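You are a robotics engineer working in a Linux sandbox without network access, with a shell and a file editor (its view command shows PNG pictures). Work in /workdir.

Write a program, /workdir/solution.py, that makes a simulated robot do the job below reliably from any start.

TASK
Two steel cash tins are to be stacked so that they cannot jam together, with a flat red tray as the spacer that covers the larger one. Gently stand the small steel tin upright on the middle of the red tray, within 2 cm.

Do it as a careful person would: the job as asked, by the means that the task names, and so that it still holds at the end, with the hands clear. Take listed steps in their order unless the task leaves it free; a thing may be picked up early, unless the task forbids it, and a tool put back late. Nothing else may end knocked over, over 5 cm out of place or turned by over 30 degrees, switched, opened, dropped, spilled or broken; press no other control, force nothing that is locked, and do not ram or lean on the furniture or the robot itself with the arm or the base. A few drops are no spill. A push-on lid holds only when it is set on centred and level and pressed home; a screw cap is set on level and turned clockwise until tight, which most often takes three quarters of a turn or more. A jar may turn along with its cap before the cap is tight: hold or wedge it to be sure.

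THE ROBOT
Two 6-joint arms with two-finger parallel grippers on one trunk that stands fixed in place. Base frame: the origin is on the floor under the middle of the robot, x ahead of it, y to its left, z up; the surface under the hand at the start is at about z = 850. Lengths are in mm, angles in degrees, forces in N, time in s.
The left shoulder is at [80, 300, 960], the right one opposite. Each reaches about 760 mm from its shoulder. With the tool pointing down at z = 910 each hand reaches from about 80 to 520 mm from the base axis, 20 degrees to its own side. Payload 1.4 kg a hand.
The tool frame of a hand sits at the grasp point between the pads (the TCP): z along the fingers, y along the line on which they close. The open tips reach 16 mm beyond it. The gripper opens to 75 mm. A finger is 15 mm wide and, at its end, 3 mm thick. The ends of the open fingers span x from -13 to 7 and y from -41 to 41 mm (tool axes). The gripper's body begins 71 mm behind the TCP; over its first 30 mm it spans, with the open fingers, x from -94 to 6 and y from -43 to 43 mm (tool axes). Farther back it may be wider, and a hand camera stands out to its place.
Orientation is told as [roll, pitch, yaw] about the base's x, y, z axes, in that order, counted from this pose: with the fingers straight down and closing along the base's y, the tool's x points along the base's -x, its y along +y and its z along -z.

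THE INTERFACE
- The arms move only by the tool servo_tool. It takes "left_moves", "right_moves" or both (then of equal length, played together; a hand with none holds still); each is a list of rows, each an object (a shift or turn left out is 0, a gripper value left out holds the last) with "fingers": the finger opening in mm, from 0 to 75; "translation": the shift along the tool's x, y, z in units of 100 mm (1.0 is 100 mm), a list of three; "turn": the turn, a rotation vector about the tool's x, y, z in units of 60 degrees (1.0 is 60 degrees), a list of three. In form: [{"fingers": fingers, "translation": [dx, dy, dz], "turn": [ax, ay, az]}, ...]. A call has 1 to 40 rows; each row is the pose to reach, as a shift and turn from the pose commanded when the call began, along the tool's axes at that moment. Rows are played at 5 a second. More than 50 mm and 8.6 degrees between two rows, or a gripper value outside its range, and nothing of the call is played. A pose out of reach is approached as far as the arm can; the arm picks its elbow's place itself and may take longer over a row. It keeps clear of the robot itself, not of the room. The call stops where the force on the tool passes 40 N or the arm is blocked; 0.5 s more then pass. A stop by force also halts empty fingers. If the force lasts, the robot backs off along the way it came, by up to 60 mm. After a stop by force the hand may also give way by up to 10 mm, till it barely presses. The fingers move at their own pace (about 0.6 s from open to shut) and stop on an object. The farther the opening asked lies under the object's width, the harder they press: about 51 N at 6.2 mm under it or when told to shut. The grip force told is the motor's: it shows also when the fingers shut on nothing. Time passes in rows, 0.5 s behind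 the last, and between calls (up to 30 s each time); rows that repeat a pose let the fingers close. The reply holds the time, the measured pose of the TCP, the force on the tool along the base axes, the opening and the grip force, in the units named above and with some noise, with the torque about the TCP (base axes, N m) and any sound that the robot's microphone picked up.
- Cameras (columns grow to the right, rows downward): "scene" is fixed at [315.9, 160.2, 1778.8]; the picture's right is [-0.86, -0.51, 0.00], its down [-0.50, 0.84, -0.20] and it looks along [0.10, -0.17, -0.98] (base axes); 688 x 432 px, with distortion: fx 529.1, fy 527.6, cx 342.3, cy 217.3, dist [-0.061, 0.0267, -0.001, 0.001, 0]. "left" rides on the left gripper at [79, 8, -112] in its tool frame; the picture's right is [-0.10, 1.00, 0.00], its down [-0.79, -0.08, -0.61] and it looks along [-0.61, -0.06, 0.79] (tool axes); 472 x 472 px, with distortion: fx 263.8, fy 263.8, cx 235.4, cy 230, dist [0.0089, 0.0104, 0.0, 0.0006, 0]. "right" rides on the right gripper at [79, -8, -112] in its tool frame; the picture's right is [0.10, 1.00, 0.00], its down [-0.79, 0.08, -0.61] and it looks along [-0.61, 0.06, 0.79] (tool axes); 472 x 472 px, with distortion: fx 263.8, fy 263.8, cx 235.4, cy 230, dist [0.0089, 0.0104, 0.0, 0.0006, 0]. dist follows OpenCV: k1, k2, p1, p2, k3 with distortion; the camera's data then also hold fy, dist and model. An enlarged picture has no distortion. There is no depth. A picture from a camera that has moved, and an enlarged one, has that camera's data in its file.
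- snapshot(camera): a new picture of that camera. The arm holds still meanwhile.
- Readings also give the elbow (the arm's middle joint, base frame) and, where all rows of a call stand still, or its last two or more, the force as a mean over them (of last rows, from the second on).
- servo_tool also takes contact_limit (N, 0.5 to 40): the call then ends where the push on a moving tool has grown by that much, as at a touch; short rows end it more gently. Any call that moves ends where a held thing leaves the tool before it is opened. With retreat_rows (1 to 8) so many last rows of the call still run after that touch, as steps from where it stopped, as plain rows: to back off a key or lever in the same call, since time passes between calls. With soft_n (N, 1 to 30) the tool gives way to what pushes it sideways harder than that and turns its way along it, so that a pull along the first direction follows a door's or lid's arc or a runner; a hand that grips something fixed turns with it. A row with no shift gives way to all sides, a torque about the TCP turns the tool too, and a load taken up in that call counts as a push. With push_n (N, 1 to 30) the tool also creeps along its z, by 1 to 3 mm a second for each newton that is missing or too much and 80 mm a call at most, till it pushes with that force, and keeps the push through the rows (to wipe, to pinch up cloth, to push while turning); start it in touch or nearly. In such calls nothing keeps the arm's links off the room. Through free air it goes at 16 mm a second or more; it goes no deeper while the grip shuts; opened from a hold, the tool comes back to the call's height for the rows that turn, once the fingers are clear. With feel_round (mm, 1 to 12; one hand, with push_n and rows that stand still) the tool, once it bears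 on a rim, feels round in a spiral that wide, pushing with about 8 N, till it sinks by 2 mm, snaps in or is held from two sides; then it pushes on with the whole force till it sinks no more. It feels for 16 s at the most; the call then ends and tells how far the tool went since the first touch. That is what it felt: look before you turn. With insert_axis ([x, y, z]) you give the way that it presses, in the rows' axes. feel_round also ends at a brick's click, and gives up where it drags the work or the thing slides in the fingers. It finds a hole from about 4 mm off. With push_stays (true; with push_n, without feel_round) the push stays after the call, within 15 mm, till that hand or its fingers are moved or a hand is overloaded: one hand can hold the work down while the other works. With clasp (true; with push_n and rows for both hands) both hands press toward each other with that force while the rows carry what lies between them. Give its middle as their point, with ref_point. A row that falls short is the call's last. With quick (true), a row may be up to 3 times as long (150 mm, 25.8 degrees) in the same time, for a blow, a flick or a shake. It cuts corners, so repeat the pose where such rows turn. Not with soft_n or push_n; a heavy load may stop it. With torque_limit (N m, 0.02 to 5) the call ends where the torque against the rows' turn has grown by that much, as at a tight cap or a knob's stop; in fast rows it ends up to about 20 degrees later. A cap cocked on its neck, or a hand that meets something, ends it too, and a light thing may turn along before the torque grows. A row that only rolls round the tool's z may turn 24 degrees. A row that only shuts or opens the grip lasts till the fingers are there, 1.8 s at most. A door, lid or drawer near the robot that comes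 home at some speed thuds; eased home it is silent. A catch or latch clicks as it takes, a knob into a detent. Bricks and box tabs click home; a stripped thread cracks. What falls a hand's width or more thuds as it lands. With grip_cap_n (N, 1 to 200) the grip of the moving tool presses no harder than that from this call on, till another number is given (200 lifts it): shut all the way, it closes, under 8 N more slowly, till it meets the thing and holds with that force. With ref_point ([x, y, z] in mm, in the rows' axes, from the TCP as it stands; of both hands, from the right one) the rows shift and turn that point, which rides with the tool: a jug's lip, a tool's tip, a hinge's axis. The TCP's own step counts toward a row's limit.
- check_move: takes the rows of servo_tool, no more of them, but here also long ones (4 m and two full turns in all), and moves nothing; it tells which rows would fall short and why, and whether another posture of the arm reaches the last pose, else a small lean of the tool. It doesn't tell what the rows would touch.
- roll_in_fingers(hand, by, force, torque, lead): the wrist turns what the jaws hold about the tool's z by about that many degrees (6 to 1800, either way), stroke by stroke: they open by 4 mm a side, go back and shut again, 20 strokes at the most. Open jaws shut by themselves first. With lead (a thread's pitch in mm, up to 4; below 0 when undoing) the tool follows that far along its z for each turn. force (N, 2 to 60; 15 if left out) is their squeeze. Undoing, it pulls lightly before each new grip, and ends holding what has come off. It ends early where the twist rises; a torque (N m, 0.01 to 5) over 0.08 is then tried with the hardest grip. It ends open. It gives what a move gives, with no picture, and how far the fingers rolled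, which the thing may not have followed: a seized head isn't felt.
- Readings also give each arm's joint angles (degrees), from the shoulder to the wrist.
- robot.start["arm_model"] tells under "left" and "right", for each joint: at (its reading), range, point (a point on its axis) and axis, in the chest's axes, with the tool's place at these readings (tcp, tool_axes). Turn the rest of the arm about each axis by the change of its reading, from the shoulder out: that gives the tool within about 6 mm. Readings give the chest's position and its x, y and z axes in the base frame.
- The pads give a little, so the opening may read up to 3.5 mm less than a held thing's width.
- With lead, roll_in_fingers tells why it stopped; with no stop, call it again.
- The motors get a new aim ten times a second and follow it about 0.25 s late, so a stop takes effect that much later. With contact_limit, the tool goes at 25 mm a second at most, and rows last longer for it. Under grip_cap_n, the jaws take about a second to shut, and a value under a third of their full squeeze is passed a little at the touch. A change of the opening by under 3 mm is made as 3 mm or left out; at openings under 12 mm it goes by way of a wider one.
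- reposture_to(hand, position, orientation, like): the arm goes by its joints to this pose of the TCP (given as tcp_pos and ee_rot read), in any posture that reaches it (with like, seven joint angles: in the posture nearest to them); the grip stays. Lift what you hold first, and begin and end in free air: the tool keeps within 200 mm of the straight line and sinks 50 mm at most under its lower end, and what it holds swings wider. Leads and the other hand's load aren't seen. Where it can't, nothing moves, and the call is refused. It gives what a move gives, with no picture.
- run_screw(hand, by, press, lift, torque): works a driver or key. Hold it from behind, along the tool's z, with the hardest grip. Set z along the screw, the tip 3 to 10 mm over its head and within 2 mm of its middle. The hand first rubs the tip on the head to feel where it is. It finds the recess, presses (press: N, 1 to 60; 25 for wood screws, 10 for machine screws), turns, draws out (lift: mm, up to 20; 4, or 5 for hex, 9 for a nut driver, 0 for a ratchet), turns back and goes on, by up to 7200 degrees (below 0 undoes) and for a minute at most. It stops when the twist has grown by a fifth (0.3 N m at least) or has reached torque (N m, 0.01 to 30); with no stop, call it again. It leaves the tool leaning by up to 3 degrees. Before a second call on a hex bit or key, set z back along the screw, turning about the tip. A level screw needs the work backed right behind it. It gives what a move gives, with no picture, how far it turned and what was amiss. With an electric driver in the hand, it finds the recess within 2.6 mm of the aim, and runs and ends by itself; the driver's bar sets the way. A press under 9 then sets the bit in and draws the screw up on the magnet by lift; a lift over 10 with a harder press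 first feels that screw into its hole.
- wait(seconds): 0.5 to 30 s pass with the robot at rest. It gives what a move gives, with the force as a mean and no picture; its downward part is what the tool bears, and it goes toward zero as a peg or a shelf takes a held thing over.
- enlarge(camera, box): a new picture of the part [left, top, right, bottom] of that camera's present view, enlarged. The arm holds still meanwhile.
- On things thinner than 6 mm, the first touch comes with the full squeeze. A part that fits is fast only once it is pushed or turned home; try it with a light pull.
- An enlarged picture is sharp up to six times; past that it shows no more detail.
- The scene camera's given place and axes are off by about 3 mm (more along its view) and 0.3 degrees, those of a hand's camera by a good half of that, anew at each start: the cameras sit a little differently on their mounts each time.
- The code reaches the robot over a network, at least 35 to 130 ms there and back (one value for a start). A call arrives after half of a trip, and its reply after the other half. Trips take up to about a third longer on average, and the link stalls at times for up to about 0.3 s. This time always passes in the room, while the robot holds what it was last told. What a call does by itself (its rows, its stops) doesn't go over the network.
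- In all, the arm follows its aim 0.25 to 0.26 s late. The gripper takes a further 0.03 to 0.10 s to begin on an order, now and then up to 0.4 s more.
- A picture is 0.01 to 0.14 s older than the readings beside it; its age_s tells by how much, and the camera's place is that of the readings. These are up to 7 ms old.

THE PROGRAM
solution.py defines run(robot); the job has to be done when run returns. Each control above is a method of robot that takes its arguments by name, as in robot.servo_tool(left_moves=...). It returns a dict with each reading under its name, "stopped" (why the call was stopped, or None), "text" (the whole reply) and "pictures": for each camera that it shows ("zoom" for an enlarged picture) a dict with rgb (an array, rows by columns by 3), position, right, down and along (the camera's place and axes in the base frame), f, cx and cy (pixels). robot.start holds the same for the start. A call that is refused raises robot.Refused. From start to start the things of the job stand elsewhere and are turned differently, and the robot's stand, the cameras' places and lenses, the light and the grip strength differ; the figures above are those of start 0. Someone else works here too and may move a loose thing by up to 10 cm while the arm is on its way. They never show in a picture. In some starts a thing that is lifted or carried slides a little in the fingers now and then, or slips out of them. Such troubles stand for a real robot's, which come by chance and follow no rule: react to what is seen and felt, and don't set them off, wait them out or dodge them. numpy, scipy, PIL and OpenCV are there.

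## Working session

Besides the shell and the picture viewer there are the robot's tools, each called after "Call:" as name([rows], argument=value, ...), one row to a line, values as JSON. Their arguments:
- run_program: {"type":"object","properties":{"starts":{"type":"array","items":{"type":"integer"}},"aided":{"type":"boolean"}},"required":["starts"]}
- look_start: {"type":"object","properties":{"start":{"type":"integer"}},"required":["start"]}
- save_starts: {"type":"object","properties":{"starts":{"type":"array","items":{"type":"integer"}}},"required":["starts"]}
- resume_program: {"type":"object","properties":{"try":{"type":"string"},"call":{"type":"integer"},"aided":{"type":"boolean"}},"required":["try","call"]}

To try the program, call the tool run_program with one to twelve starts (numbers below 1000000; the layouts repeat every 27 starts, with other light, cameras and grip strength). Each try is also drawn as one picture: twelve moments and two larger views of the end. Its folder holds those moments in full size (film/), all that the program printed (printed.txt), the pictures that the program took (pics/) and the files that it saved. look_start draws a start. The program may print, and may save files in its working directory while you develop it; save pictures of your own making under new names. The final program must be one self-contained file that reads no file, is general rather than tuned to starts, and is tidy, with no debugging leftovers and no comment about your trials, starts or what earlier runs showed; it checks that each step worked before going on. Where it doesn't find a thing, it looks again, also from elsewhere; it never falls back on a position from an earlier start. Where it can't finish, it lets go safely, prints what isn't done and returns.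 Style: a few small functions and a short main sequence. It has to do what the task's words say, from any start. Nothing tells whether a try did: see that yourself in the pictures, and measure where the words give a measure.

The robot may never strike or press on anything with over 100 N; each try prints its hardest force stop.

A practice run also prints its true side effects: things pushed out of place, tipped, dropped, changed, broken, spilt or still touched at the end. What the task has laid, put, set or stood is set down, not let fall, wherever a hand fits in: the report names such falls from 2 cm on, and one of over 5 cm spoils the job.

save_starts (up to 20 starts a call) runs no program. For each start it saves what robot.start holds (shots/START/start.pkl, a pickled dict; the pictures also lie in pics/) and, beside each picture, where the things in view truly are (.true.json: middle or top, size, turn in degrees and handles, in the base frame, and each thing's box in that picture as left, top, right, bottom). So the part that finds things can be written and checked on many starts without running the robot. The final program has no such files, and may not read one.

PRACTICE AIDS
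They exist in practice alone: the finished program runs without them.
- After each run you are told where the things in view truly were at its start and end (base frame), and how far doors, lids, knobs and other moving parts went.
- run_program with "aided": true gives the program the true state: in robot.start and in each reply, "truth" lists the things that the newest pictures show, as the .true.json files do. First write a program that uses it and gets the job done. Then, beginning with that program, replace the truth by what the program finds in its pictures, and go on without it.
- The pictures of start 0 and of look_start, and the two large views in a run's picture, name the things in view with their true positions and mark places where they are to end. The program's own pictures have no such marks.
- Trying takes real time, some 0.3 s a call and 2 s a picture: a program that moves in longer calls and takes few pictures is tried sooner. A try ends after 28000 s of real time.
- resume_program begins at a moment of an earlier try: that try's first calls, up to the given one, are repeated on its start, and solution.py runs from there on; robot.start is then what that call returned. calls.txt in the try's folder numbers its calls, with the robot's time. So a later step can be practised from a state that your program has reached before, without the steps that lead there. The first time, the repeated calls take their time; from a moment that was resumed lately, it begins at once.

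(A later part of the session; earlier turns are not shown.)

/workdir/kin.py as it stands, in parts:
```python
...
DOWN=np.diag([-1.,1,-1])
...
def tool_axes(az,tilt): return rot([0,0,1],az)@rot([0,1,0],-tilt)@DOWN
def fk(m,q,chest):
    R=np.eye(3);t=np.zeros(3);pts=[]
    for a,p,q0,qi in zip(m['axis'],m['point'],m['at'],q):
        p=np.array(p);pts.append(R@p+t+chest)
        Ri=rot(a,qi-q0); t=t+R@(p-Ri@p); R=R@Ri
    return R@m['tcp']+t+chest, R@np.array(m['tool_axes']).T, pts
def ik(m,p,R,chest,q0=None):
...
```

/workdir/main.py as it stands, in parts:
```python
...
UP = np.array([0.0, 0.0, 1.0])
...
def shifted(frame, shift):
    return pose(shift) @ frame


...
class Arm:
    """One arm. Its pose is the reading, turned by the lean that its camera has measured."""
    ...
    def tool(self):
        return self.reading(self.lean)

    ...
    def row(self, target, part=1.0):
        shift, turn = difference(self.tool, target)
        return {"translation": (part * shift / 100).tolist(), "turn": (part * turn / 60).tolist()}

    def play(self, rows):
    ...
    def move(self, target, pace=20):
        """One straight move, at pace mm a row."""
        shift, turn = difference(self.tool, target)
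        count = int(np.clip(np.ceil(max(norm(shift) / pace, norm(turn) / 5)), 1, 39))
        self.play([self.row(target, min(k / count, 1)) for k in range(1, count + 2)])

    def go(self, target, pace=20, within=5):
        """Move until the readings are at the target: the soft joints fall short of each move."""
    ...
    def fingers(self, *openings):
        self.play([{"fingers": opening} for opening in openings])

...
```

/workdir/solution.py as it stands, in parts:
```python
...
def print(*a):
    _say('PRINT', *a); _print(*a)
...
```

View /workdir/runs/010_start2001/film.png

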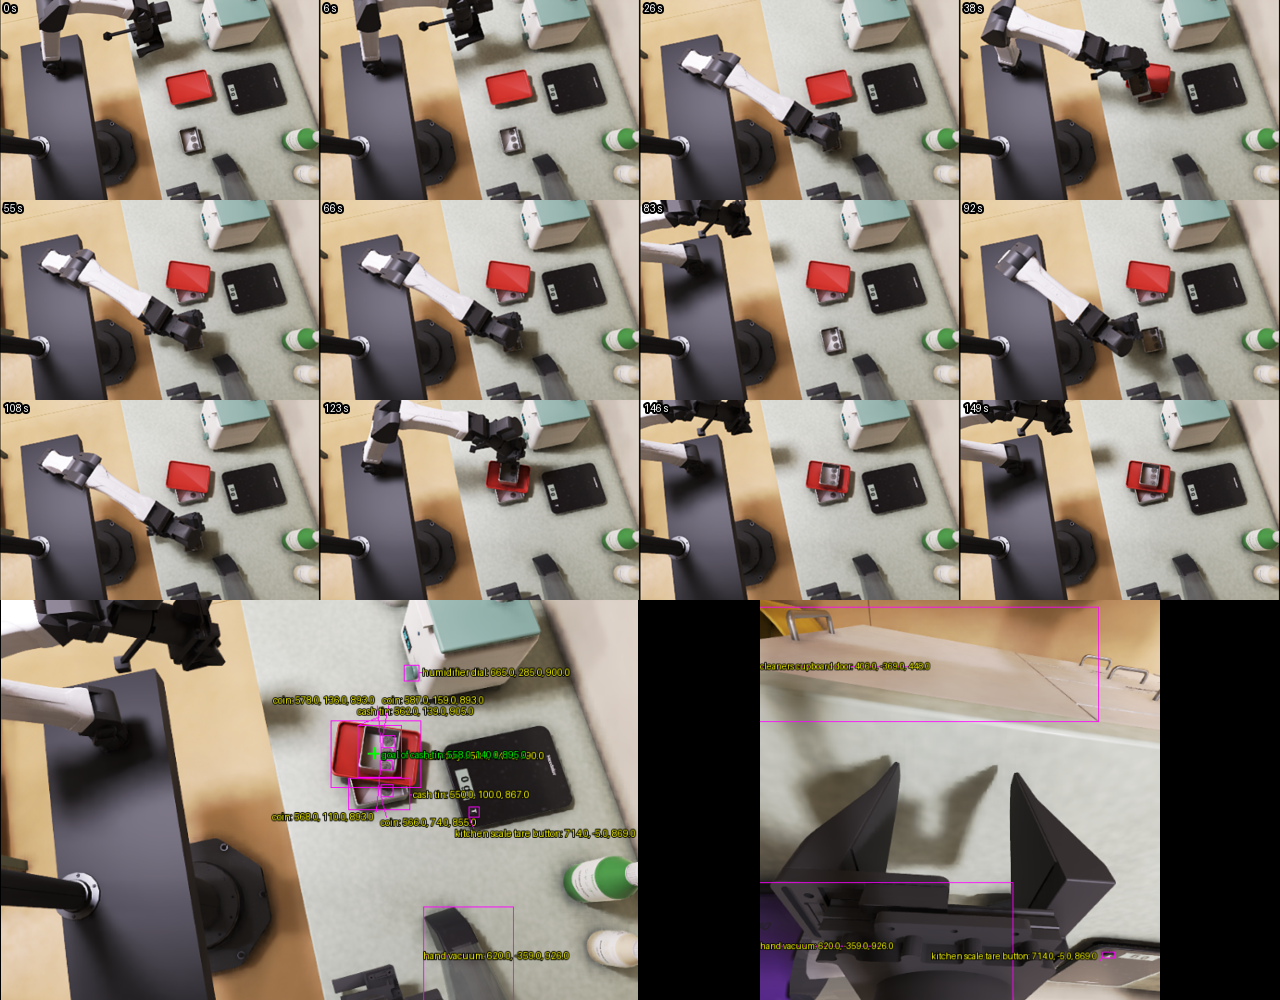

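```bash
cd /workdir; sed -n 18,27p runs/010_start2001/calls.txt | cut -c1-200; cat > exp2.py <<'E'

def run(robot):
    arm=Arm(robot,'left')
    def tr(tag):
        T=robot.snapshot(camera='scene')['truth']
        print(tag,arm.tool[:3,3],[(t['name'],t['centre'],t['yaw']) for t in T if t['name'].startswith('cash')])
    tr('start')
    arm.go(shifted(arm.tool,70*UP)); tr('up')
    for k in range(3):
        arm.move(shifted(arm.tool,[-5,63,0]),18); tr('carry')
E
cat main.py exp2.py > solution.py
```

```text
18 24.3 s servo_tool
19 25.5 s servo_tool
20 26.8 s servo_tool
21 29.0 s servo_tool
22 32.1 s servo_tool
23 33.1 s servo_tool
24 34.1 s servo_tool
25 34.3 s snapshot
26 36.8 s servo_tool
27 38.1 s servo_tool
```

Call:
resume_program(try="010_start2001", call=21, aided=true)

```text
start 2001: the program crashed; ended at 31 s after 3 calls; force stops 0; side effects: dryer tin is still touched; picture: runs/011_start2001/film.png
truly, at the start (base frame, mm): cash tin middle [510.0, -90.0, 867.0], turned -90.0 degrees; cash tray middle [550.0, 100.0, 890.0], turned 0.0 degrees; coin middle [526.0, -116.0, 855.0], turned -118.0 degrees; coin middle [526.0, -90.0, 855.0], turned 8.0 degrees; hand vacuum middle [620.0, -359.0, 926.0], turned -85.0 degrees; cash tin middle [550.0, 100.0, 867.0], turned -90.0 degrees; coin middle [526.0, -64.0, 855.0], turned -136.0 degrees; humidifier dial middle [665.0, 285.0, 900.0], turned to 0.0 degrees (shut 0.0, open 120.0); dusters drawer middle [530.0, 136.0, 695.0], slid to 0.0 (shut 0.0, open 336.0); filling jug middle [707.0, 492.0, 920.0], turned 110.0 degrees; humidifier middle [770.0, 320.0, 945.0], turned -90.0 degrees; humidifier lid middle [763.0, 320.0, 1048.0], turned to -0.0 degrees (shut 0.0, open 100.0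); kitchen scale tare button middle [714.0, -5.0, 869.0], slid to -0.0 (shut 0.0, open 2.0); bin bags drawer middle [530.0, 136.0, 515.0], slid to 0.0 (shut 0.0, open 336.0); cleaners cupboard door middle [406.0, -369.0, 448.0], turned to 0.0 degrees (shut 0.0, open 100.0)
truly, at the end (base frame, mm): cash tin middle [511.0, -89.0, 948.0], turned -91.0 degrees; cash tray middle [550.0, 100.0, 890.0], turned 0.0 degrees; coin middle [526.0, -114.0, 934.0], turned -119.0 degrees; cash tin middle [550.0, 100.0, 867.0], turned -90.0 degrees; kitchen scale tare button middle [714.0, -5.0, 869.0], slid to -0.0 (shut 0.0, open 2.0); hand vacuum middle [620.0, -359.0, 926.0], turned -85.0 degrees; kitchen scale middle [800.0, 50.0, 859.0], turned -90.0 degrees; dusters drawer middle [530.0, 136.0, 695.0], slid to 0.0 (shut 0.0, open 336.0); humidifier dial middle [665.0, 285.0, 900.0], turned to 0.0 degrees (shut 0.0, open 120.0); shampoo stock bottle middle [880.0, -180.0, 949.0], turned -90.0 degrees; bottle cap middle [880.0, -180.0, 1039.0], turned -90.0 degrees; cleaners cupboard door middle [406.0, -369.0, 448.0], turned to 0.0 degrees (shut 0.0, open 100.0); bottle cap middle [880.0, -300.0, 989.0], turned -90.0 degrees; room shampoo bottle middle [880.0, -300.0, 924.0], turned -90.0 degrees
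truly, parts that move: humidifier dial turns from 0 (shut) to 120 (open) degrees: 0 at the start, 0 to 0 on the way, 0 at the end; dusters drawer slides from 0 (shut) to 336 (open) mm: 0 at the start, 0 to 0 on the way, 0 at the end; humidifier lid turns from 0 (shut) to 100 (open) degrees: -0 at the start, -0 to -0 on the way, -0 at the end; kitchen scale tare button slides from 0 (shut) to 2 (open) mm: -0 at the start, -0 to -0 on the way, -0 at the end; bin bags drawer slides from 0 (shut) to 336 (open) mm: 0 at the start, 0 to 0 on the way, 0 at the end; cleaners cupboard door turns from 0 (shut) to 100 (open) degrees: 0 at the start, 0 to 0 on the way, 0 at the end
start [519.7 -46.5 941.5] [('cash tin', [519.0, -97.0, 952.0], -91.0), ('cash tray', [550.0, 100.0, 890.0], 0.0), ('cash tin', [550.0, 100.0, 867.0], -90.0)]
Traceback (most recent call last):
  File "solution.py", line 550, in run
    arm.go(shifted(arm.tool,70*UP)); tr('up')
    ~~~~~~^^^^^^^^^^^^^^^^^^^^^^^^^
  File "solution.py", line 334, in go
    raise Setback(f"the {self.hand} hand does not get there")
<run_path>.Setback: the left hand does not get there
```

```bash
cd /workdir; cat runs/011_start2001/calls.txt | tail -5; cat > exp2.py <<'E'

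def run(robot):
    np.set_printoptions(precision=1, suppress=True, linewidth=200)
    arm=Arm(robot,'left')
    def tr(tag):
        T=robot.snapshot(camera='scene')['truth']
        print(tag,arm.tool[:3,3],arm.reply['left_ee_rot'],arm.reply['left_joint angles'],[(t['name'],t['centre'],t['yaw'],t['tilt']) for t in T if t['name'].startswith('cash')])
    tr('start')
    print(robot.check_move(left_moves=[arm.row(shifted(arm.tool,h*UP)) for h in (0,10,20,40,70)]))
    arm.move(shifted(arm.tool,[-60,0,50])); print(arm.reply['text'][:400]); tr('up')
    for k in range(3):
        arm.move(shifted(arm.tool,[15,63,5]),18); tr('carry')
    print([j['range'] for j in robot.start['arm_model']['left']['joints']] if 'arm_model' in robot.start else '')
E
cat main.py exp2.py > solution.py; python - <<'E'
import pickle
s=pickle.load(open('shots/0/start.pkl','rb')); print(s['arm_model']['left'])
E
```

```text
20 26.8 s servo_tool
21 29.0 s servo_tool
22 29.2 s snapshot
23 30.2 s servo_tool
24 31.1 s servo_tool
{'at': [-0.26, 26.6, 0.0, 93.24, 59.77, 89.48, -0.3], 'range': [[-148.0, 173.0], [-88.0, 118.0], [0.0, 0.0], [2.0, 175.0], [-88.0, 88.0], [2.0, 178.0], [-118.0, 118.0]], 'point': [[60.0, 300.0, -40.9], [80.0, 300.1, 0.0], [80.0, 300.1, 0.0], [198.2, 300.6, 236.0], [440.6, 301.7, 166.2], [480.6, 301.9, 92.5], [441.3, 301.4, 56.9]], 'axis': [[0.0, 0.0, -1.0], [-0.0046, 1.0, 0.0], [0.0, 0.0, 0.0], [-0.0046, 1.0, 0.0], [-0.0046, 1.0, 0.0], [1.0, 0.0046, 0.0068], [-0.0068, 0.009, 0.9999]], 'slides': [False, False, False, False, False, False, False], 'tcp': [398.2, 300.3, -74.4], 'tool_axes': [[-1.0, 0.0006, -0.0069], [0.0007, 1.0, -0.009], [0.0068, -0.009, -0.9999]]}
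```

Call:
resume_program(try="010_start2001", call=21, aided=true)

```text
start 2001: the program crashed; ended at 36 s after 10 calls; force stops 0; side effects: dryer tin is still touched; picture: runs/012_start2001/film.png
truly, at the start (base frame, mm): cash tin middle [510.0, -90.0, 867.0], turned -90.0 degrees; cash tray middle [550.0, 100.0, 890.0], turned 0.0 degrees; coin middle [526.0, -116.0, 855.0], turned -118.0 degrees; coin middle [526.0, -90.0, 855.0], turned 8.0 degrees; hand vacuum middle [620.0, -359.0, 926.0], turned -85.0 degrees; cash tin middle [550.0, 100.0, 867.0], turned -90.0 degrees; coin middle [526.0, -64.0, 855.0], turned -136.0 degrees; humidifier dial middle [665.0, 285.0, 900.0], turned to 0.0 degrees (shut 0.0, open 120.0); dusters drawer middle [530.0, 136.0, 695.0], slid to 0.0 (shut 0.0, open 336.0); filling jug middle [707.0, 492.0, 920.0], turned 110.0 degrees; humidifier middle [770.0, 320.0, 945.0], turned -90.0 degrees; humidifier lid middle [763.0, 320.0, 1048.0], turned to -0.0 degrees (shut 0.0, open 100.0); kitchen scale tare button middle [714.0, -5.0, 869.0], slid to -0.0 (shut 0.0, open 2.0); bin bags drawer middle [530.0, 136.0, 515.0], slid to 0.0 (shut 0.0, open 336.0); cleaners cupboard door middle [406.0, -369.0, 448.0], turned to 0.0 degrees (shut 0.0, open 100.0)
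truly, at the end (base frame, mm): cash tin middle [497.0, 94.0, 1002.0], turned -91.0 degrees; cash tray middle [550.0, 100.0, 890.0], turned 0.0 degrees; coin middle [513.0, 122.0, 991.0], turned -136.0 degrees; coin middle [513.0, 96.0, 990.0], turned 7.0 degrees; coin middle [513.0, 70.0, 989.0], turned -119.0 degrees; cash tin middle [550.0, 100.0, 867.0], turned -90.0 degrees; hand vacuum middle [620.0, -359.0, 926.0], turned -85.0 degrees; humidifier dial middle [665.0, 285.0, 900.0], turned to 0.0 degrees (shut 0.0, open 120.0); kitchen scale tare button middle [714.0, -5.0, 869.0], slid to -0.0 (shut 0.0, open 2.0); dusters drawer middle [530.0, 136.0, 695.0], slid to 0.0 (shut 0.0, open 336.0); humidifier lid middle [763.0, 320.0, 1048.0], turned to -0.0 degrees (shut 0.0, open 100.0); humidifier middle [770.0, 320.0, 945.0], turned -90.0 degrees; kitchen scale middle [800.0, 50.0, 859.0], turned -90.0 degrees; filling jug middle [707.0, 492.0, 920.0], turned 110.0 degrees; cleaners cupboard door middle [406.0, -369.0, 448.0], turned to 0.0 degrees (shut 0.0, open 100.0)
truly, parts that move: humidifier dial turns from 0 (shut) to 120 (open) degrees: 0 at the start, 0 to 0 on the way, 0 at the end; dusters drawer slides from 0 (shut) to 336 (open) mm: 0 at the start, 0 to 0 on the way, 0 at the end; humidifier lid turns from 0 (shut) to 100 (open) degrees: -0 at the start, -0 to -0 on the way, -0 at the end; kitchen scale tare button slides from 0 (shut) to 2 (open) mm: -0 at the start, -0 to -0 on the way, -0 at the end; bin bags drawer slides from 0 (shut) to 336 (open) mm: 0 at the start, 0 to 0 on the way, 0 at the end; cleaners cupboard door turns from 0 (shut) to 100 (open) degrees: 0 at the start, 0 to 0 on the way, 0 at the end
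, {'name': 'bottle cap', 'centre': [880.0, -180.0, 1039.0], 'size': [36.0, 36.0, 24.0], 'yaw': -90.0, 'tilt': 0, 'foot_top_z': [1027.0, 1051.0]}, {'name': 'bottle cap', 'centre': [880.0, -300.0, 989.0], 'size': [36.0, 36.0, 24.0], 'yaw': -90.0, 'tilt': 0, 'foot_top_z': [977.0, 1001.0]}, {'name': 'room shampoo bottle', 'centre': [880.0, -300.0, 924.0], 'size': [60.0, 60.0, 148.0], 'yaw': -90.0, 'tilt': 0, 'foot_top_z': [850.0, 998.0]}, {'name': 'cleaners cupboard door', 'centre': [406.0, -369.0, 448.0], 'handles': [[364.0, -588.0, 448.0]], 'moves': 'turns', 'axis': [0.0, 0.0, -1.0], 'pivot': [398.0, -118.0, 0.0], 'now': 0.0, 'shut_open': [0.0, 100.0]}], 'pictures': {}}
time: 30.9
left_tcp_pos: [459.8, -47.0, 991.9]
left_ee_rot: [10.1, -40.1, -10.6]
left_force: [-5.6, 7.4, -6.2]
left_ft_torque: [-0.04, -0.02, -0.04]
left_width: 2.2
left_grasp_force: 52.6
left_joint angles: [48.2, 45.4, 0.0, 43.2, 63.7, 121.7, 33.3]
left_elbow: [199.2, 145.0, 1145.0]
right_tcp_pos: [396.7, -298.4, 884.4]
right_ee_rot: [0.1, 0.1, 0.6]
right_force: [-0.7, 0.1, 0.0]
right_ft_torque: 
up [459.8 -47.  991.9] [10.1, -40.1, -10.6] [48.2, 45.4, 0.0, 43.2, 63.7, 121.7, 33.3] [('cash tin', [442.0, -84.0, 955.0], -91.0, 6), ('cash tray', [550.0, 100.0, 890.0], 0.0, 0), ('cash tin', [550.0, 100.0, 867.0], -90.0, 0)]
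carry [473.1  14.2 997.7] [10.5, -40.3, -10.3] [42.0, 33.2, 0.0, 62.9, 53.1, 119.3, 27.3] [('cash tin', [465.0, -35.0, 988.0], -91.0, 2), ('cash tray', [550.0, 100.0, 890.0], 0.0, 0), ('cash tin', [550.0, 100.0, 867.0], -90.0, 0)]
carry [ 488.6   78.  1003.6] [10.2, -40.2, -10.0] [34.1, 25.3, 0.0, 74.0, 46.6, 114.9, 20.1] [('cash tin', [481.0, 30.0, 996.0], -91.0, 2), ('cash tray', [550.0, 100.0, 890.0], 0.0, 0), ('cash tin', [550.0, 100.0, 867.0], -90.0, 0)]
carry [ 503.7  140.7 1006.8] [9.9, -40.1, -9.9] [25.5, 20.2, 0.0, 80.8, 42.1, 109.6, 12.6] [('cash tin', [497.0, 94.0, 1002.0], -91.0, 2), ('cash tray', [550.0, 100.0, 890.0], 0.0, 0), ('cash tin', [550.0, 100.0, 867.0], -90.0, 0)]
Traceback (most recent call last):
  File "solution.py", line 555, in run
    print([j['range'] for j in robot.start['arm_model']['left']['joints']] if 'arm_model' in robot.start else '')
                               ~~~~~~~~~~~~~~~~~~~~~~~~~~~~~~~~^^^^^^^^^^
KeyError: 'joints'
```

```bash
cd /workdir; head -c 900 runs/012_start2001/printed.txt; echo; cat kin.py | head -60
```

```text
start [519.7 -46.5 941.5] [10.9, -39.5, -10.9] [43.4, 62.4, 0.0, 23.5, 64.9, 119.6, 28.5] [('cash tin', [519.0, -97.0, 952.0], -91.0, 2), ('cash tray', [550.0, 100.0, 890.0], 0.0, 0), ('cash tin', [550.0, 100.0, 867.0], -90.0, 0)]
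{'stopped': None, 'text': "left hand would fall short: row 3, 4, 5 (row 3: the arm can't take that pose from this posture; short by 11.0 mm and 0.0 degrees; no clear posture reaches the last pose from here; it does with the tool turned by [-1.0, -15.0, -2.0] degrees about the base axes)", 'left hand would fall short': "row 3, 4, 5 (row 3: the arm can't take that pose from this posture; short by 11.0 mm and 0.0 degrees; no clear posture reaches the last pose from here; it does with the tool turned by [-1.0, -15.0, -2.0] degrees about the base axes)", 'truth': [{'name': 'cash tin', 'centre': [517.0, -95.0, 944.0], 'size': [84.0, 68.0, 34.0], 'yaw': -91.0, 'tilt':
import numpy as np, pickle
from scipy.spatial.transform import Rotation as Rot
from scipy.optimize import least_squares
DOWN=np.diag([-1.,1,-1])
def rot(axis,deg): return Rot.from_rotvec(np.asarray(axis,float)*np.radians(deg)).as_matrix()
def tool_axes(az,tilt): return rot([0,0,1],az)@rot([0,1,0],-tilt)@DOWN
def fk(m,q,chest):
    R=np.eye(3);t=np.zeros(3);pts=[]
    for a,p,q0,qi in zip(m['axis'],m['point'],m['at'],q):
        p=np.array(p);pts.append(R@p+t+chest)
        Ri=rot(a,qi-q0); t=t+R@(p-Ri@p); R=R@Ri
    return R@m['tcp']+t+chest, R@np.array(m['tool_axes']).T, pts
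def ik(m,p,R,chest,q0=None):
    lo,hi=np.array(m['range']).T; free=hi>lo
    q=np.array(m['at'] if q0 is None else q0,float)
    def res(x):
        q[free]=x; pp,RR,_=fk(m,q,chest)
        return np.r_[pp-p,200*Rot.from_matrix(RR@R.T).as_rotvec()]
    s=least_squares(res,q[free],bounds=(lo[free],hi[free]),max_nfev=40)
    q[free]=s.x
    return q.copy(),np.linalg.norm(s.fun)
if __name__=='__main__':
    s=pickle.load(open('shots/0/start.pkl','rb')); ch=np.array(s['chest position'])
    np.set_printoptions(precision=0,suppress=True,linewidth=200)
    for tin in [(510,10),(510,-40),(510,-90),(510,-140),(460,10),(460,-90),(460,-140),(460,-190)]:
        tray=(tin[0]+40,tin[1]+190)
        print('tin',tin)
        for hand,side in (('left',1),('right',-1)):
            m=s['arm_model'][hand]
            for tilt in (30,40,50,60):
                out=[]
                for c,z in ((tin,880),(tin,945),(tray,945)):
                    q,e=ik(m,np.array([c[0],c[1]+side*41,z]),tool_axes(0,tilt),ch)
                    out.append(f'{q[[0,1,3,4,5,6]]} e{e:.0f}')
                print('  ',hand,tilt,*out)
```

```bash
cd /workdir; cat > exp2.py <<'E'

def run(robot):
    np.set_printoptions(precision=0, suppress=True, linewidth=200)
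    arm=Arm(robot,'left'); home=arm.tool; out=open('log.txt','w')
    robot.snapshot(camera='scene')
    def tin(r): return np.array([t['centre'] for t in r['truth'] if t['name']=='cash tin' and t['size'][0]<90][0])
    def watch(tag,n=14):
        t0=arm.reply['time']; z=[tin(arm.reply)[2]]; zr=arm.height
        for _ in range(n): z.append(tin(robot.check_move(left_moves=[{'fingers':0}]))[2])
        arm.reply=robot.wait(seconds=1.5)
        zf=tin(arm.reply)[2]
        print(tag,'elbow',arm.reply['left_joint angles'][3],'read',arm.tool[:3,3],'dz read %.0f'%(zr-arm.height),'true',zf,np.array(z)-zf,'dt %.2f'%((arm.reply['time']-t0-1.5)/n),file=out)
    def eased(target,count):
        arm.play([arm.row(target,0.5-0.5*np.cos(np.pi*min(k/count,1))) for k in range(1,count+2)])
    def lin(target,count):
        arm.play([arm.row(target,min(k/count,1)) for k in range(1,count+2)])
    watch('start')
    for name,f,n,d in (('lin6',lin,6,(0,0,62)),('lin12',lin,12,(0,0,62)),('ease8',eased,8,(0,0,62)),('ease12',eased,12,(0,0,62)),('lin7 back',lin,7,(-45,0,70)),('ease10 back',eased,10,(-45,0,70))):
        f(shifted(home,d),n); watch(name+' up')
        f(shifted(home,(0,0,8)),n); watch(name+' down')
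    out.close()
E
cat main.py exp2.py > solution.py
```

```text
(no output)
```

Call:
resume_program(try="010_start2001", call=20, aided=true)

```text
start 2001: the program ran to its end; ended at 111 s after 208 calls; force stops 0; side effects: dryer tin is still touched; picture: runs/013_start2001/film.png
truly, at the start (base frame, mm): cash tin middle [510.0, -90.0, 867.0], turned -90.0 degrees; cash tray middle [550.0, 100.0, 890.0], turned 0.0 degrees; coin middle [526.0, -116.0, 855.0], turned -118.0 degrees; coin middle [526.0, -90.0, 855.0], turned 8.0 degrees; hand vacuum middle [620.0, -359.0, 926.0], turned -85.0 degrees; cash tin middle [550.0, 100.0, 867.0], turned -90.0 degrees; coin middle [526.0, -64.0, 855.0], turned -136.0 degrees; humidifier dial middle [665.0, 285.0, 900.0], turned to 0.0 degrees (shut 0.0, open 120.0); dusters drawer middle [530.0, 136.0, 695.0], slid to 0.0 (shut 0.0, open 336.0); filling jug middle [707.0, 492.0, 920.0], turned 110.0 degrees; humidifier middle [770.0, 320.0, 945.0], turned -90.0 degrees; humidifier lid middle [763.0, 320.0, 1048.0], turned to -0.0 degrees (shut 0.0, open 100.0); kitchen scale tare button middle [714.0, -5.0, 869.0], slid to -0.0 (shut 0.0, open 2.0); bin bags drawer middle [530.0, 136.0, 515.0], slid to 0.0 (shut 0.0, open 336.0); cleaners cupboard door middle [406.0, -369.0, 448.0], turned to 0.0 degrees (shut 0.0, open 100.0)
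truly, at the end (base frame, mm): cash tin middle [509.0, -93.0, 900.0], turned -90.0 degrees; cash tray middle [550.0, 100.0, 890.0], turned 0.0 degrees; coin middle [525.0, -65.0, 889.0], turned -136.0 degrees; coin middle [526.0, -117.0, 888.0], turned -118.0 degrees; cash tin middle [550.0, 100.0, 867.0], turned -90.0 degrees; kitchen scale tare button middle [714.0, -5.0, 869.0], slid to -0.0 (shut 0.0, open 2.0); hand vacuum middle [620.0, -359.0, 926.0], turned -85.0 degrees; dusters drawer middle [530.0, 136.0, 695.0], slid to 0.0 (shut 0.0, open 336.0); kitchen scale middle [800.0, 50.0, 859.0], turned -90.0 degrees; humidifier dial middle [665.0, 285.0, 900.0], turned to 0.0 degrees (shut 0.0, open 120.0); shampoo stock bottle middle [880.0, -180.0, 949.0], turned -90.0 degrees; bottle cap middle [880.0, -180.0, 1039.0], turned -90.0 degrees; bin bags drawer middle [530.0, 136.0, 515.0], slid to 0.0 (shut 0.0, open 336.0); cleaners cupboard door middle [406.0, -369.0, 448.0], turned to 0.0 degrees (shut 0.0, open 100.0); room shampoo bottle middle [880.0, -300.0, 924.0], turned -90.0 degrees
truly, parts that move: humidifier dial turns from 0 (shut) to 120 (open) degrees: 0 at the start, 0 to 0 on the way, 0 at the end; dusters drawer slides from 0 (shut) to 336 (open) mm: 0 at the start, 0 to 0 on the way, 0 at the end; humidifier lid turns from 0 (shut) to 100 (open) degrees: -0 at the start, -0 to -0 on the way, -0 at the end; kitchen scale tare button slides from 0 (shut) to 2 (open) mm: -0 at the start, -0 to -0 on the way, -0 at the end; bin bags drawer slides from 0 (shut) to 336 (open) mm: 0 at the start, 0 to 0 on the way, 0 at the end; cleaners cupboard door turns from 0 (shut) to 100 (open) degrees: 0 at the start, 0 to 0 on the way, 0 at the end
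```

```bash
cd /workdir; cat runs/013_start2001/log.txt
```

```text
start elbow 52.2 read [518. -44. 889.] dz read -1 true 879.0 [-2.  0.  0.  0.  0.  0.  0.  0.  0.  0.  0.  0.  0.  0.  0.] dt 0.19
lin6 up elbow 35.6 read [517. -42. 941.] dz read -0 true 930.0 [-1. -1. -1. -1. -1. -1. -1. -1. -1. -1. -1.  0.  0.  0.  0.] dt 0.17
lin6 down elbow 49.8 read [518. -42. 901.] dz read -0 true 890.0 [0. 0. 0. 0. 0. 0. 0. 0. 0. 0. 0. 0. 0. 0. 0.] dt 0.17
lin12 up elbow 33.7 read [519. -43. 949.] dz read -0 true 938.0 [0. 0. 0. 0. 0. 0. 0. 0. 0. 0. 0. 0. 0. 0. 0.] dt 0.17
lin12 down elbow 49.8 read [517. -43. 902.] dz read 0 true 892.0 [0. 0. 0. 0. 0. 0. 0. 0. 0. 0. 0. 0. 0. 0. 0.] dt 0.17
ease8 up elbow 33.0 read [518. -43. 950.] dz read 0 true 935.0 [0. 0. 0. 0. 0. 0. 0. 0. 0. 0. 0. 0. 0. 0. 0.] dt 0.17
ease8 down elbow 49.8 read [518. -44. 899.] dz read 0 true 885.0 [0. 0. 0. 0. 0. 0. 0. 0. 0. 0. 0. 0. 0. 0. 0.] dt 0.18
ease12 up elbow 35.5 read [517. -42. 943.] dz read -0 true 928.0 [0. 0. 0. 0. 0. 0. 0. 0. 0. 0. 0. 0. 0. 0. 0.] dt 0.18
ease12 down elbow 48.5 read [518. -43. 904.] dz read 0 true 889.0 [1. 1. 1. 1. 1. 1. 1. 1. 1. 1. 1. 1. 1. 1. 1.] dt 0.17
lin7 back up elbow 53.8 read [474. -44. 946.] dz read -0 true 931.0 [0. 0. 0. 0. 0. 0. 0. 0. 0. 0. 0. 0. 0. 0. 0.] dt 0.19
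lin7 back down elbow 51.5 read [513. -41. 907.] dz read -0 true 893.0 [-1. -1. -1. -1. -1. -1. -1. -1. -1. -1. -1. -1. -1. -1. -1.] dt 0.19
ease10 back up elbow 54.1 read [477. -41. 944.] dz read -0 true 929.0 [-1. -1. -1. -1. -1. -1. -1. -1. -1. -1. -1. -1. -1. -1. -1.] dt 0.18
ease10 back down elbow 50.4 read [516. -45. 913.] dz read 0 true 900.0 [0. 0. 0. 0. 0. 0. 0. 0. 0. 0. 0. 0. 0. 0. 0.] dt 0.18
```

```bash
cd /workdir; python - <<'E'
from kin import *
np.set_printoptions(precision=1,suppress=True,linewidth=200)
s=pickle.load(open('shots/0/start.pkl','rb')); ch=np.array(s['chest position']); m=s['arm_model']['left']
for q in ([43.4, 62.4, 0.0, 23.5, 64.9, 119.6, 28.5],[48.2, 45.4, 0.0, 43.2, 63.7, 121.7, 33.3],[42.0, 33.2, 0.0, 62.9, 53.1, 119.3, 27.3],[25.5, 20.2, 0.0, 80.8, 42.1, 109.6, 12.6]):
    p,R,_=fk(m,q,ch); print(p,Rot.from_matrix(R@DOWN).as_euler('xyz',degrees=True))
for p,e in (([519.7,-46.5,941.5],[10.9,-39.5,-10.9]),([517,-42,941],[10,-40.5,-10.1]),([459.8,-47,991.9],[10.1,-40.1,-10.6]),([503.7,140.7,1006.8],[9.9,-40.1,-9.9])):
    print(ik(m,np.array(p),Rot.from_euler('xyz',e,degrees=True).as_matrix()@DOWN,ch,[43,50,0,40,60,119,28]))
E
sed -n 1,12p runs/010_start2001/calls.txt >/dev/null; grep -v "go left" runs/010_start2001/log.txt | cut -c1-150 | sed -n '97,112p'
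```

```text
[519.7 -46.3 941. ] [ 10.9 -39.4 -10.9]
[459.9 -46.5 992.2] [ 10.1 -40.1 -10.6]
[473.1  14.4 997.9] [ 10.5 -40.4 -10.3]
[ 503.8  140.5 1007.1] [  9.9 -40.1  -9.9]
(array([ 43.4,  62.4,   0. ,  23.4,  64.9, 119.7,  28.5]), np.float64(2.7731168644003617e-13))
(array([ 43.3,  55.2,   0. ,  37.8,  56.6, 119.7,  28.6]), np.float64(8.290594780795579e-13))
(array([ 48.3,  45.5,   0. ,  43.1,  63.7, 121.7,  33.3]), np.float64(3.536415751397314e-13))
(array([ 25.5,  20.2,   0. ,  80.9,  42.1, 109.6,  12.6]), np.float64(4.970720640011902e-12))
    tcp in tin [ 2.9 41.8 30. ]
81 move<go<line_up<line_up<put_on_tra l n 15 d 247 r 17.7 [536.9, 193.0, 967.9] [6.8, -41.2, -25.7] F [ 4 -1  1] w 2.2 t 115.1 
82 move<go<line_up<line_up<put_on_tra l n 3 d 22 r 1.4 [535.2, 200.2, 952.3] [7.8, -40.8, -27.1] F [ 3 -1  1] w 2.2 t 116.4 
83 move<go<line_up<line_up<put_on_tra l n 2 d 6 r 0.5 [535.5, 199.4, 949.1] [7.8, -40.5, -27.1] F [-4  1 -1] w 2.2 t 117.4 
84 snapshot {'camera': 'left'} 
    fit tin 0.75 [517.3 167.1 913.8] [  6.2   2.  -21.7] moved [ 0.9  2.6 -2.5]
    fit tray 0.81 [557.8 146.  867.5] [  2.6   5.2 -24.3] moved [-0.1 -4.6 -8.3]
85 move<go<line_up<line_up<put_on_tra l n 3 d 13 r 5.3 [542.2, 192.9, 938.4] [3.9, -37.8, -26.9] F [-5  0 -3] w 2.2 t 119.9 
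86 snapshot {'camera': 'left'} 
    fit tin 0.76 [520.5 160.4 905.5] [  3.5   4.6 -23.9] moved [ 0.  -0.1  0.2]
    fit tray 0.85 [558.6 145.7 869.9] [  2.9   4.4 -24.2] moved [0.  0.5 1.6]
87 move<go<line_up<line_up<put_on_tra l n 6 d 45 r 0.7 [582.3, 180.4, 925.1] [3.2, -38.3, -26.7] F [-4  1 -1] w 2.2 t 123.0 
88 move<go<line_up<line_up<put_on_tra l n 2 d 5 r 0.3 [582.2, 174.9, 926.9] [3.1, -38.0, -27.1] F [-6  2 -2] w 2.2 t 124.1 
89 snapshot {'camera': 'left'} 
    fit tin 0.77 [560.2 142.5 894.4] [  2.9   4.4 -24.8] moved [0.2 0.2 0. ]
    fit tray 0.81 [558.1 143.7 873.4] [  2.8   4.4 -24.3] moved [-1.1 -0.9  0.2]
```

```bash
cd /workdir; cat > t_margin.py <<'E'
from kin import *
np.set_printoptions(precision=0,suppress=True,linewidth=200)
s=pickle.load(open('shots/0/start.pkl','rb')); ch=np.array(s['chest position'])
def margin(hand,p,R):
    m=s['arm_model'][hand]; sh=np.array([60,300 if hand=='left' else -300,0])
    d=np.array([p[0]-130-sh[0],p[1]-sh[1],0.]); d/=np.linalg.norm(d)
    q0=np.array(m['at'],float); q0[0]=-np.degrees(np.arctan2(d[1],d[0])); q0[3]=70
    lo,hi=-100,200
    for _ in range(8):
        k=(lo+hi)/2
        q,e=ik(m,np.array(p)+k*d,R,ch,q0)
        if e<0.3: lo=k
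        else: hi=k
    return round(lo), ik(m,np.array(p,float),R,ch,q0)[0][3].round()
if __name__=='__main__':
  for tin in [(510,10),(510,-40),(510,-90),(510,-140),(510,-190),(460,10),(460,-40),(460,-90),(460,-140),(460,-190)]:
    tray=(tin[0]+40,tin[1]+190); o=[]
    for hand,side in (('left',1),('right',-1)):
        o.append(hand)
        for c,z in ((tin,880),(tin,945),(tray,918),(tray,945)):
            o.append('%d(%d)'%margin(hand,[c[0],c[1]+side*41,z],tool_axes(0,45)))
    print(tin,*o)
E
python t_margin.py; python - <<'E'
import glob,json,collections
c=collections.Counter()
for f in glob.glob('/workdir/shots/*/pics/*scene.true.json'):
    T=json.load(open(f)); T=T if isinstance(T,list) else T.get('things',T)
    for t in T:
        if t['name']=='cash tin' and t['size'][0]<90: c[tuple(t['centre'][:2])]+=1
        if t['name']=='cash tin' and t['size'][0]>=90: big=t['size']
print(sorted(c.items()),big)
E
```

```text
(510, 10) left 127(94) 106(85) 155(102) 146(98) right 114(90) 93(81) -62(14) -72(14)
(510, -40) left 95(83) 73(73) 144(98) 134(94) right 145(100) 124(91) -24(14) -33(14)
(510, -90) left 59(68) 37(56) 127(93) 118(89) right 170(107) 150(99) 14(39) 3(26)
(510, -140) left 21(46) 0(14) 105(86) 95(81) right 189(113) 170(104) 48(62) 37(56)
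(510, -190) left -19(14) -41(14) 78(76) 68(71) right 199(117) 184(108) 78(76) 68(71)
(460, 10) left 165(106) 144(97) 199(115) 195(111) right 152(102) 131(93) -33(14) -44(14)
(460, -40) left 130(95) 109(86) 192(112) 182(108) right 185(112) 164(103) 8(33) -3(14)
(460, -90) left 91(82) 70(71) 172(106) 162(102) right 199(119) 193(110) 48(62) 37(56)
(460, -140) left 50(64) 29(51) 147(99) 138(95) right 199(125) 199(116) 84(78) 73(73)
(460, -190) left 8(33) -14(14) 117(90) 107(86) right 199(129) 199(120) 118(90) 107(86)
[((460.0, -190.0), 1), ((460.0, -140.0), 3), ((460.0, -90.0), 1), ((460.0, -40.0), 4), ((460.0, 10.0), 1), ((510.0, -140.0), 3), ((510.0, -90.0), 6), ((510.0, -40.0), 6), ((510.0, 10.0), 2)] [101.0, 102.0, 34.0]
```

```bash
cd /workdir; for s in 2007 2012; do grep -v "go left" runs/010_start$s/log.txt | cut -c1-150 | sed 's/move<//;s/<put_on_tra[y]*//;s/<line_up<line_up/<lu/' | awk '/fingers<pick_up.* n 5/{p=NR} {a[NR]=$0} END{for(i=p-3;i<=NR-8;i++) if (i<p+3 || a[i]~/lower|let_go|park|resting/) print a[i]}'; echo; done
```

```text
17 go<pick_up r n 3 d 11 r 1.0 [509.4, -178.9, 885.0] [-0.8, -46.3, 1.2] F [-1  0  2] w 31.9 t 21.9 
18 snapshot {'camera': 'right'} 
    fit tin 0.73 [ 507.4 -138.6  856.7] [ 1.5 -1.6  0. ] moved [-1.2 -0.7  0.1]
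19 fingers<pick_up r n 5 d 0 r 0.0 [511.3, -177.5, 885.9] [-0.6, -46.7, 0.9] F [0 0 4] w 2.2 t 24.4 
20 lift_off r n 3 d 11 r 0.0 [510.9, -177.8, 887.8] [-0.7, -46.3, 1.1] F [ 0  0 -1] w 2.2 t 25.7 
21 lift_off r n 3 d 9 r 0.4 [506.6, -180.1, 890.2] [-1.5, -45.2, 1.6] F [ 2  1 -3] w 2.2 t 26.9 
    resting [552.2  11.6 926.6]
33 lower<lower r n 4 d 6 r 0.5 [551.7, 12.1, 941.6] [3.9, -44.4, -2.9] F [0 0 1] w 1.9 t 45.0 
34 lower<lower r n 3 d 5 r 0.1 [551.2, 12.1, 936.1] [3.8, -44.3, -2.8] F [0 2 1] w 1.9 t 46.2 
35 lower<lower r n 3 d 3 r 0.2 [552.1, 12.1, 934.6] [3.8, -44.4, -2.8] F [-2 -3  0] w 1.9 t 47.4 
36 lower<lower r n 3 d 3 r 0.2 [552.5, 11.8, 929.0] [3.8, -44.5, -2.4] F [1 1 1] w 1.9 t 48.6 
37 lower<lower r n 2 d 3 r 0.0 [553.5, 12.2, 927.3] [4.0, -44.7, -2.5] F [2 3 1] w 1.9 t 49.6 
38 lower<lower r n 2 d 3 r 0.0 [555.0, 13.5, 926.7] [4.5, -45.1, -2.9] F [1 2 1] w 1.9 t 50.6 
39 lower<lower r n 2 d 3 r 0.0 [555.3, 13.7, 926.9] [4.7, -45.2, -3.0] F [6 5 4] w 1.9 t 51.6 
40 fingers<let_go r n 2 d 0 r 0.0 [555.3, 13.6, 926.6] [4.6, -45.2, -3.0] F [2 2 2] w 13.9 t 52.9 
41 lift_off<park<clear r n 3 d 11 r 0.0 [554.0, 12.4, 928.9] [4.3, -44.8, -2.7] F [2 2 0] w 13.9 t 54.2 
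42 lift_off<park<clear r n 3 d 9 r 0.5 [555.1, 12.8, 935.2] [4.6, -45.0, -2.9] F [-3 -2 -2] w 13.9 t 55.4 
43 fingers<park<clear r n 1 d 0 r 0.0 [556.1, 13.1, 937.8] [4.9, -45.1, -3.2] F [-3 -2 -2] w 31.9 t 56.4 

23 go<pick_up l n 2 d 7 r 1.0 [457.1, -5.8, 888.4] [-3.1, -44.8, 2.2] F [ 2 -2 -2] w 32.5 t 27.3 
24 snapshot {'camera': 'left'} 
    fit tin 0.63 [457.2 -48.1 863.8] [-4.8 -0.2  0.2] moved [-0.5  1.2  1.2]
25 fingers<pick_up l n 5 d 0 r 0.0 [458.3, -6.6, 890.2] [-3.4, -45.0, 2.4] F [ 1 -1  0] w 2.1 t 29.8 
26 lift_off l n 3 d 11 r 0.0 [455.5, -3.5, 894.7] [-2.3, -44.3, 1.7] F [ 0 -1 -3] w 2.1 t 31.0 
27 lift_off l n 3 d 8 r 1.1 [457.4, -5.3, 902.4] [-3.1, -44.9, 2.1] F [ 0 -2 -2] w 2.1 t 32.2 
    resting [502.2 188.7 927.6]
36 lower<lower l n 4 d 6 r 0.5 [507.4, 186.8, 946.2] [-4.7, -46.7, 3.0] F [0 0 1] w 2.1 t 46.0 
37 lower<lower l n 4 d 8 r 1.3 [503.0, 187.9, 939.8] [-4.1, -45.6, 2.6] F [0 0 1] w 2.1 t 47.4 
38 lower<lower l n 3 d 4 r 0.2 [500.7, 188.5, 934.9] [-3.9, -45.3, 2.4] F [0 0 0] w 2.1 t 48.6 
39 lower<lower l n 3 d 3 r 0.2 [501.9, 188.7, 932.5] [-3.9, -45.3, 2.4] F [ 0 -2  1] w 2.1 t 49.8 
40 lower<lower l n 3 d 3 r 0.2 [503.3, 188.3, 930.7] [-3.9, -45.5, 2.4] F [ 0 -1  2] w 2.1 t 51.0 
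41 lower<lower l n 3 d 3 r 0.0 [503.2, 188.5, 928.0] [-4.0, -45.8, 2.5] F [0 0 2] w 2.1 t 52.2 
42 lower<lower l n 3 d 3 r 0.0 [504.1, 188.2, 927.6] [-4.2, -46.2, 2.6] F [ 0 -1  4] w 2.1 t 53.4 
43 lower<lower l n 3 d 3 r 0.0 [505.6, 187.7, 927.8] [-4.4, -46.6, 2.8] F [0 0 2] w 2.1 t 54.6 
44 fingers<let_go l n 2 d 0 r 0.0 [505.1, 187.7, 925.6] [-4.5, -46.7, 2.8] F [-1  1  2] w 14.0 t 55.8 
45 lift_off<park<clear l n 3 d 11 r 0.0 [502.0, 189.0, 924.7] [-4.0, -45.7, 2.5] F [-2  0 -2] w 14.0 t 57.0 
46 lift_off<park<clear l n 4 d 12 r 1.1 [504.7, 187.7, 932.9] [-4.0, -45.9, 2.4] F [ 1  0 -3] w 14.0 t 58.4 
47 fingers<park<clear l n 1 d 0 r 0.0 [505.2, 187.9, 933.1] [-4.0, -46.0, 2.4] F [ 1  0 -2] w 32.1 t 59.4 
```

```bash
cd /workdir; cat > exp2.py <<'E'

def run(robot):
    out=open('log.txt','w')
    hand='left' if robot.start['left_width']<40 else 'right'
    arm=Arm(robot,hand)
    def st(tag):
        T=robot.snapshot(camera='scene')['truth']
        print(tag,[(t['name'][-4:],t['centre'],t['yaw'],t['tilt']) for t in T if t['name'] in('coin','cash tin') and t['size'][0]<90],file=out)
    st('before')
    if arm.width<5: arm.fingers(14,14)
    else: arm.fingers(20,12,12,0,0)
    st('after'); out.close()
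E
cat main.py exp2.py > solution.py
```

```text
(no output)
```

Call:
resume_program(try="010_start2007", call=18, aided=true)

```text
start 2007: the program ran to its end; ended at 24 s after 3 calls; force stops 0; side effects: dryer tin is still touched; picture: runs/014_start2007/film.png
truly, at the start (base frame, mm): cash tin middle [510.0, -140.0, 867.0], turned -90.0 degrees; cash tray middle [550.0, 50.0, 890.0], turned 0.0 degrees; coin middle [526.0, -166.0, 855.0], turned -118.0 degrees; coin middle [526.0, -140.0, 855.0], turned 8.0 degrees; coin middle [526.0, -114.0, 855.0], turned -136.0 degrees; hand vacuum middle [620.0, -409.0, 926.0], turned -85.0 degrees; humidifier dial middle [665.0, 235.0, 900.0], turned to 0.0 degrees (shut 0.0, open 120.0); cash tin middle [550.0, 50.0, 867.0], turned -90.0 degrees; dusters drawer middle [530.0, 86.0, 695.0], slid to 0.0 (shut 0.0, open 336.0); hand vacuum power button middle [627.0, -489.0, 1002.0], slid to -0.0 (shut 0.0, open 2.0); filling jug middle [707.0, 442.0, 920.0], turned 110.0 degrees; humidifier middle [770.0, 270.0, 945.0], turned -90.0 degrees; kitchen scale tare button middle [714.0, -55.0, 869.0], slid to -0.0 (shut 0.0, open 2.0); humidifier lid middle [763.0, 270.0, 1048.0], turned to -0.0 degrees (shut 0.0, open 100.0)
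truly, at the end (base frame, mm): cash tin middle [511.0, -139.0, 868.0], turned -89.0 degrees; cash tray middle [550.0, 50.0, 890.0], turned 0.0 degrees; coin middle [528.0, -165.0, 857.0], turned -118.0 degrees; coin middle [528.0, -139.0, 856.0], turned 8.0 degrees; coin middle [527.0, -113.0, 855.0], turned -135.0 degrees; cash tin middle [550.0, 50.0, 867.0], turned -90.0 degrees; kitchen scale tare button middle [714.0, -55.0, 869.0], slid to -0.0 (shut 0.0, open 2.0); humidifier dial middle [665.0, 235.0, 900.0], turned to 0.0 degrees (shut 0.0, open 120.0); hand vacuum middle [620.0, -409.0, 926.0], turned -85.0 degrees; dusters drawer middle [530.0, 86.0, 695.0], slid to 0.0 (shut 0.0, open 336.0); kitchen scale middle [800.0, 0.0, 859.0], turned -90.0 degrees; filling jug middle [707.0, 442.0, 920.0], turned 110.0 degrees; hand vacuum power button middle [627.0, -489.0, 1002.0], slid to -0.0 (shut 0.0, open 2.0); shampoo stock bottle middle [880.0, -230.0, 949.0], turned -90.0 degrees; humidifier middle [770.0, 270.0, 945.0], turned -90.0 degrees; humidifier lid middle [763.0, 270.0, 1048.0], turned to -0.0 degrees (shut 0.0, open 100.0)
truly, parts that move: humidifier dial turns from 0 (shut) to 120 (open) degrees: 0 at the start, 0 to 0 on the way, 0 at the end; dusters drawer slides from 0 (shut) to 336 (open) mm: 0 at the start, 0 to 0 on the way, 0 at the end; hand vacuum power button slides from 0 (shut) to 2 (open) mm: -0 at the start, -0 to -0 on the way, -0 at the end; kitchen scale tare button slides from 0 (shut) to 2 (open) mm: -0 at the start, -0 to -0 on the way, -0 at the end; humidifier lid turns from 0 (shut) to 100 (open) degrees: -0 at the start, -0 to -0 on the way, -0 at the end
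```

Call:
resume_program(try="010_start2012", call=24, aided=true)

```text
start 2012: the program ran to its end; ended at 29 s after 3 calls; force stops 0; side effects: dryer tin is still touched; picture: runs/015_start2012/film.png
truly, at the start (base frame, mm): cash tin middle [460.0, -40.0, 867.0], turned -90.0 degrees; cash tray middle [500.0, 150.0, 890.0], turned 0.0 degrees; cash tin middle [500.0, 150.0, 867.0], turned -90.0 degrees; hand vacuum middle [570.0, -309.0, 926.0], turned -85.0 degrees; humidifier dial middle [615.0, 335.0, 900.0], turned to 0.0 degrees (shut 0.0, open 120.0); hand vacuum power button middle [577.0, -389.0, 1002.0], slid to -0.0 (shut 0.0, open 2.0); dusters drawer middle [480.0, 186.0, 695.0], slid to 0.0 (shut 0.0, open 336.0); coin middle [476.0, -66.0, 855.0], turned -118.0 degrees; coin middle [476.0, -40.0, 855.0], turned 8.0 degrees; coin middle [476.0, -14.0, 855.0], turned -136.0 degrees; humidifier middle [720.0, 370.0, 945.0], turned -90.0 degrees; filling jug middle [657.0, 542.0, 920.0], turned 110.0 degrees; humidifier lid middle [713.0, 370.0, 1048.0], turned to -0.0 degrees (shut 0.0, open 100.0); kitchen scale tare button middle [664.0, 45.0, 869.0], slid to -0.0 (shut 0.0, open 2.0); bin bags drawer middle [480.0, 186.0, 515.0], slid to 0.0 (shut 0.0, open 336.0); kitchen scale middle [750.0, 100.0, 859.0], turned -90.0 degrees
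truly, at the end (base frame, mm): cash tin middle [460.0, -40.0, 868.0], turned -90.0 degrees; cash tray middle [500.0, 150.0, 890.0], turned 0.0 degrees; cash tin middle [500.0, 150.0, 867.0], turned -90.0 degrees; hand vacuum middle [570.0, -309.0, 926.0], turned -85.0 degrees; kitchen scale tare button middle [664.0, 45.0, 869.0], slid to -0.0 (shut 0.0, open 2.0); hand vacuum power button middle [577.0, -389.0, 1002.0], slid to -0.0 (shut 0.0, open 2.0); kitchen scale middle [750.0, 100.0, 859.0], turned -90.0 degrees; humidifier dial middle [615.0, 335.0, 900.0], turned to 0.0 degrees (shut 0.0, open 120.0); shampoo stock bottle middle [830.0, -130.0, 949.0], turned -90.0 degrees; bin bags drawer middle [480.0, 186.0, 515.0], slid to 0.0 (shut 0.0, open 336.0); cleaners cupboard door middle [356.0, -319.0, 448.0], turned to 0.0 degrees (shut 0.0, open 100.0); room shampoo bottle middle [830.0, -250.0, 924.0], turned -90.0 degrees
truly, parts that move: humidifier dial turns from 0 (shut) to 120 (open) degrees: 0 at the start, 0 to 0 on the way, 0 at the end; hand vacuum power button slides from 0 (shut) to 2 (open) mm: -0 at the start, -0 to -0 on the way, -0 at the end; dusters drawer slides from 0 (shut) to 336 (open) mm: 0 at the start, 0 to 0 on the way, 0 at the end; humidifier lid turns from 0 (shut) to 100 (open) degrees: -0 at the start, -0 to -0 on the way, -0 at the end; kitchen scale tare button slides from 0 (shut) to 2 (open) mm: -0 at the start, -0 to -0 on the way, -0 at the end; bin bags drawer slides from 0 (shut) to 336 (open) mm: 0 at the start, 0 to 0 on the way, 0 at the end; cleaners cupboard door turns from 0 (shut) to 100 (open) degrees: 0 at the start, 0 to 0 on the way, 0 at the end
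```

```bash
cd /workdir; cat runs/014_*/log.txt runs/015_*/log.txt
```

```text
before [(' tin', [510.0, -140.0, 867.0], -90.0, 0), ('coin', [526.0, -140.0, 855.0], 8.0, 0), ('coin', [526.0, -114.0, 855.0], -136.0, 0)]
after [(' tin', [511.0, -139.0, 868.0], -89.0, 1), ('coin', [528.0, -165.0, 857.0], -118.0, 1), ('coin', [527.0, -139.0, 856.0], 8.0, 1), ('coin', [527.0, -113.0, 855.0], -135.0, 1)]
before [(' tin', [460.0, -40.0, 867.0], -90.0, 0)]
after [(' tin', [460.0, -40.0, 868.0], -90.0, 1)]
```

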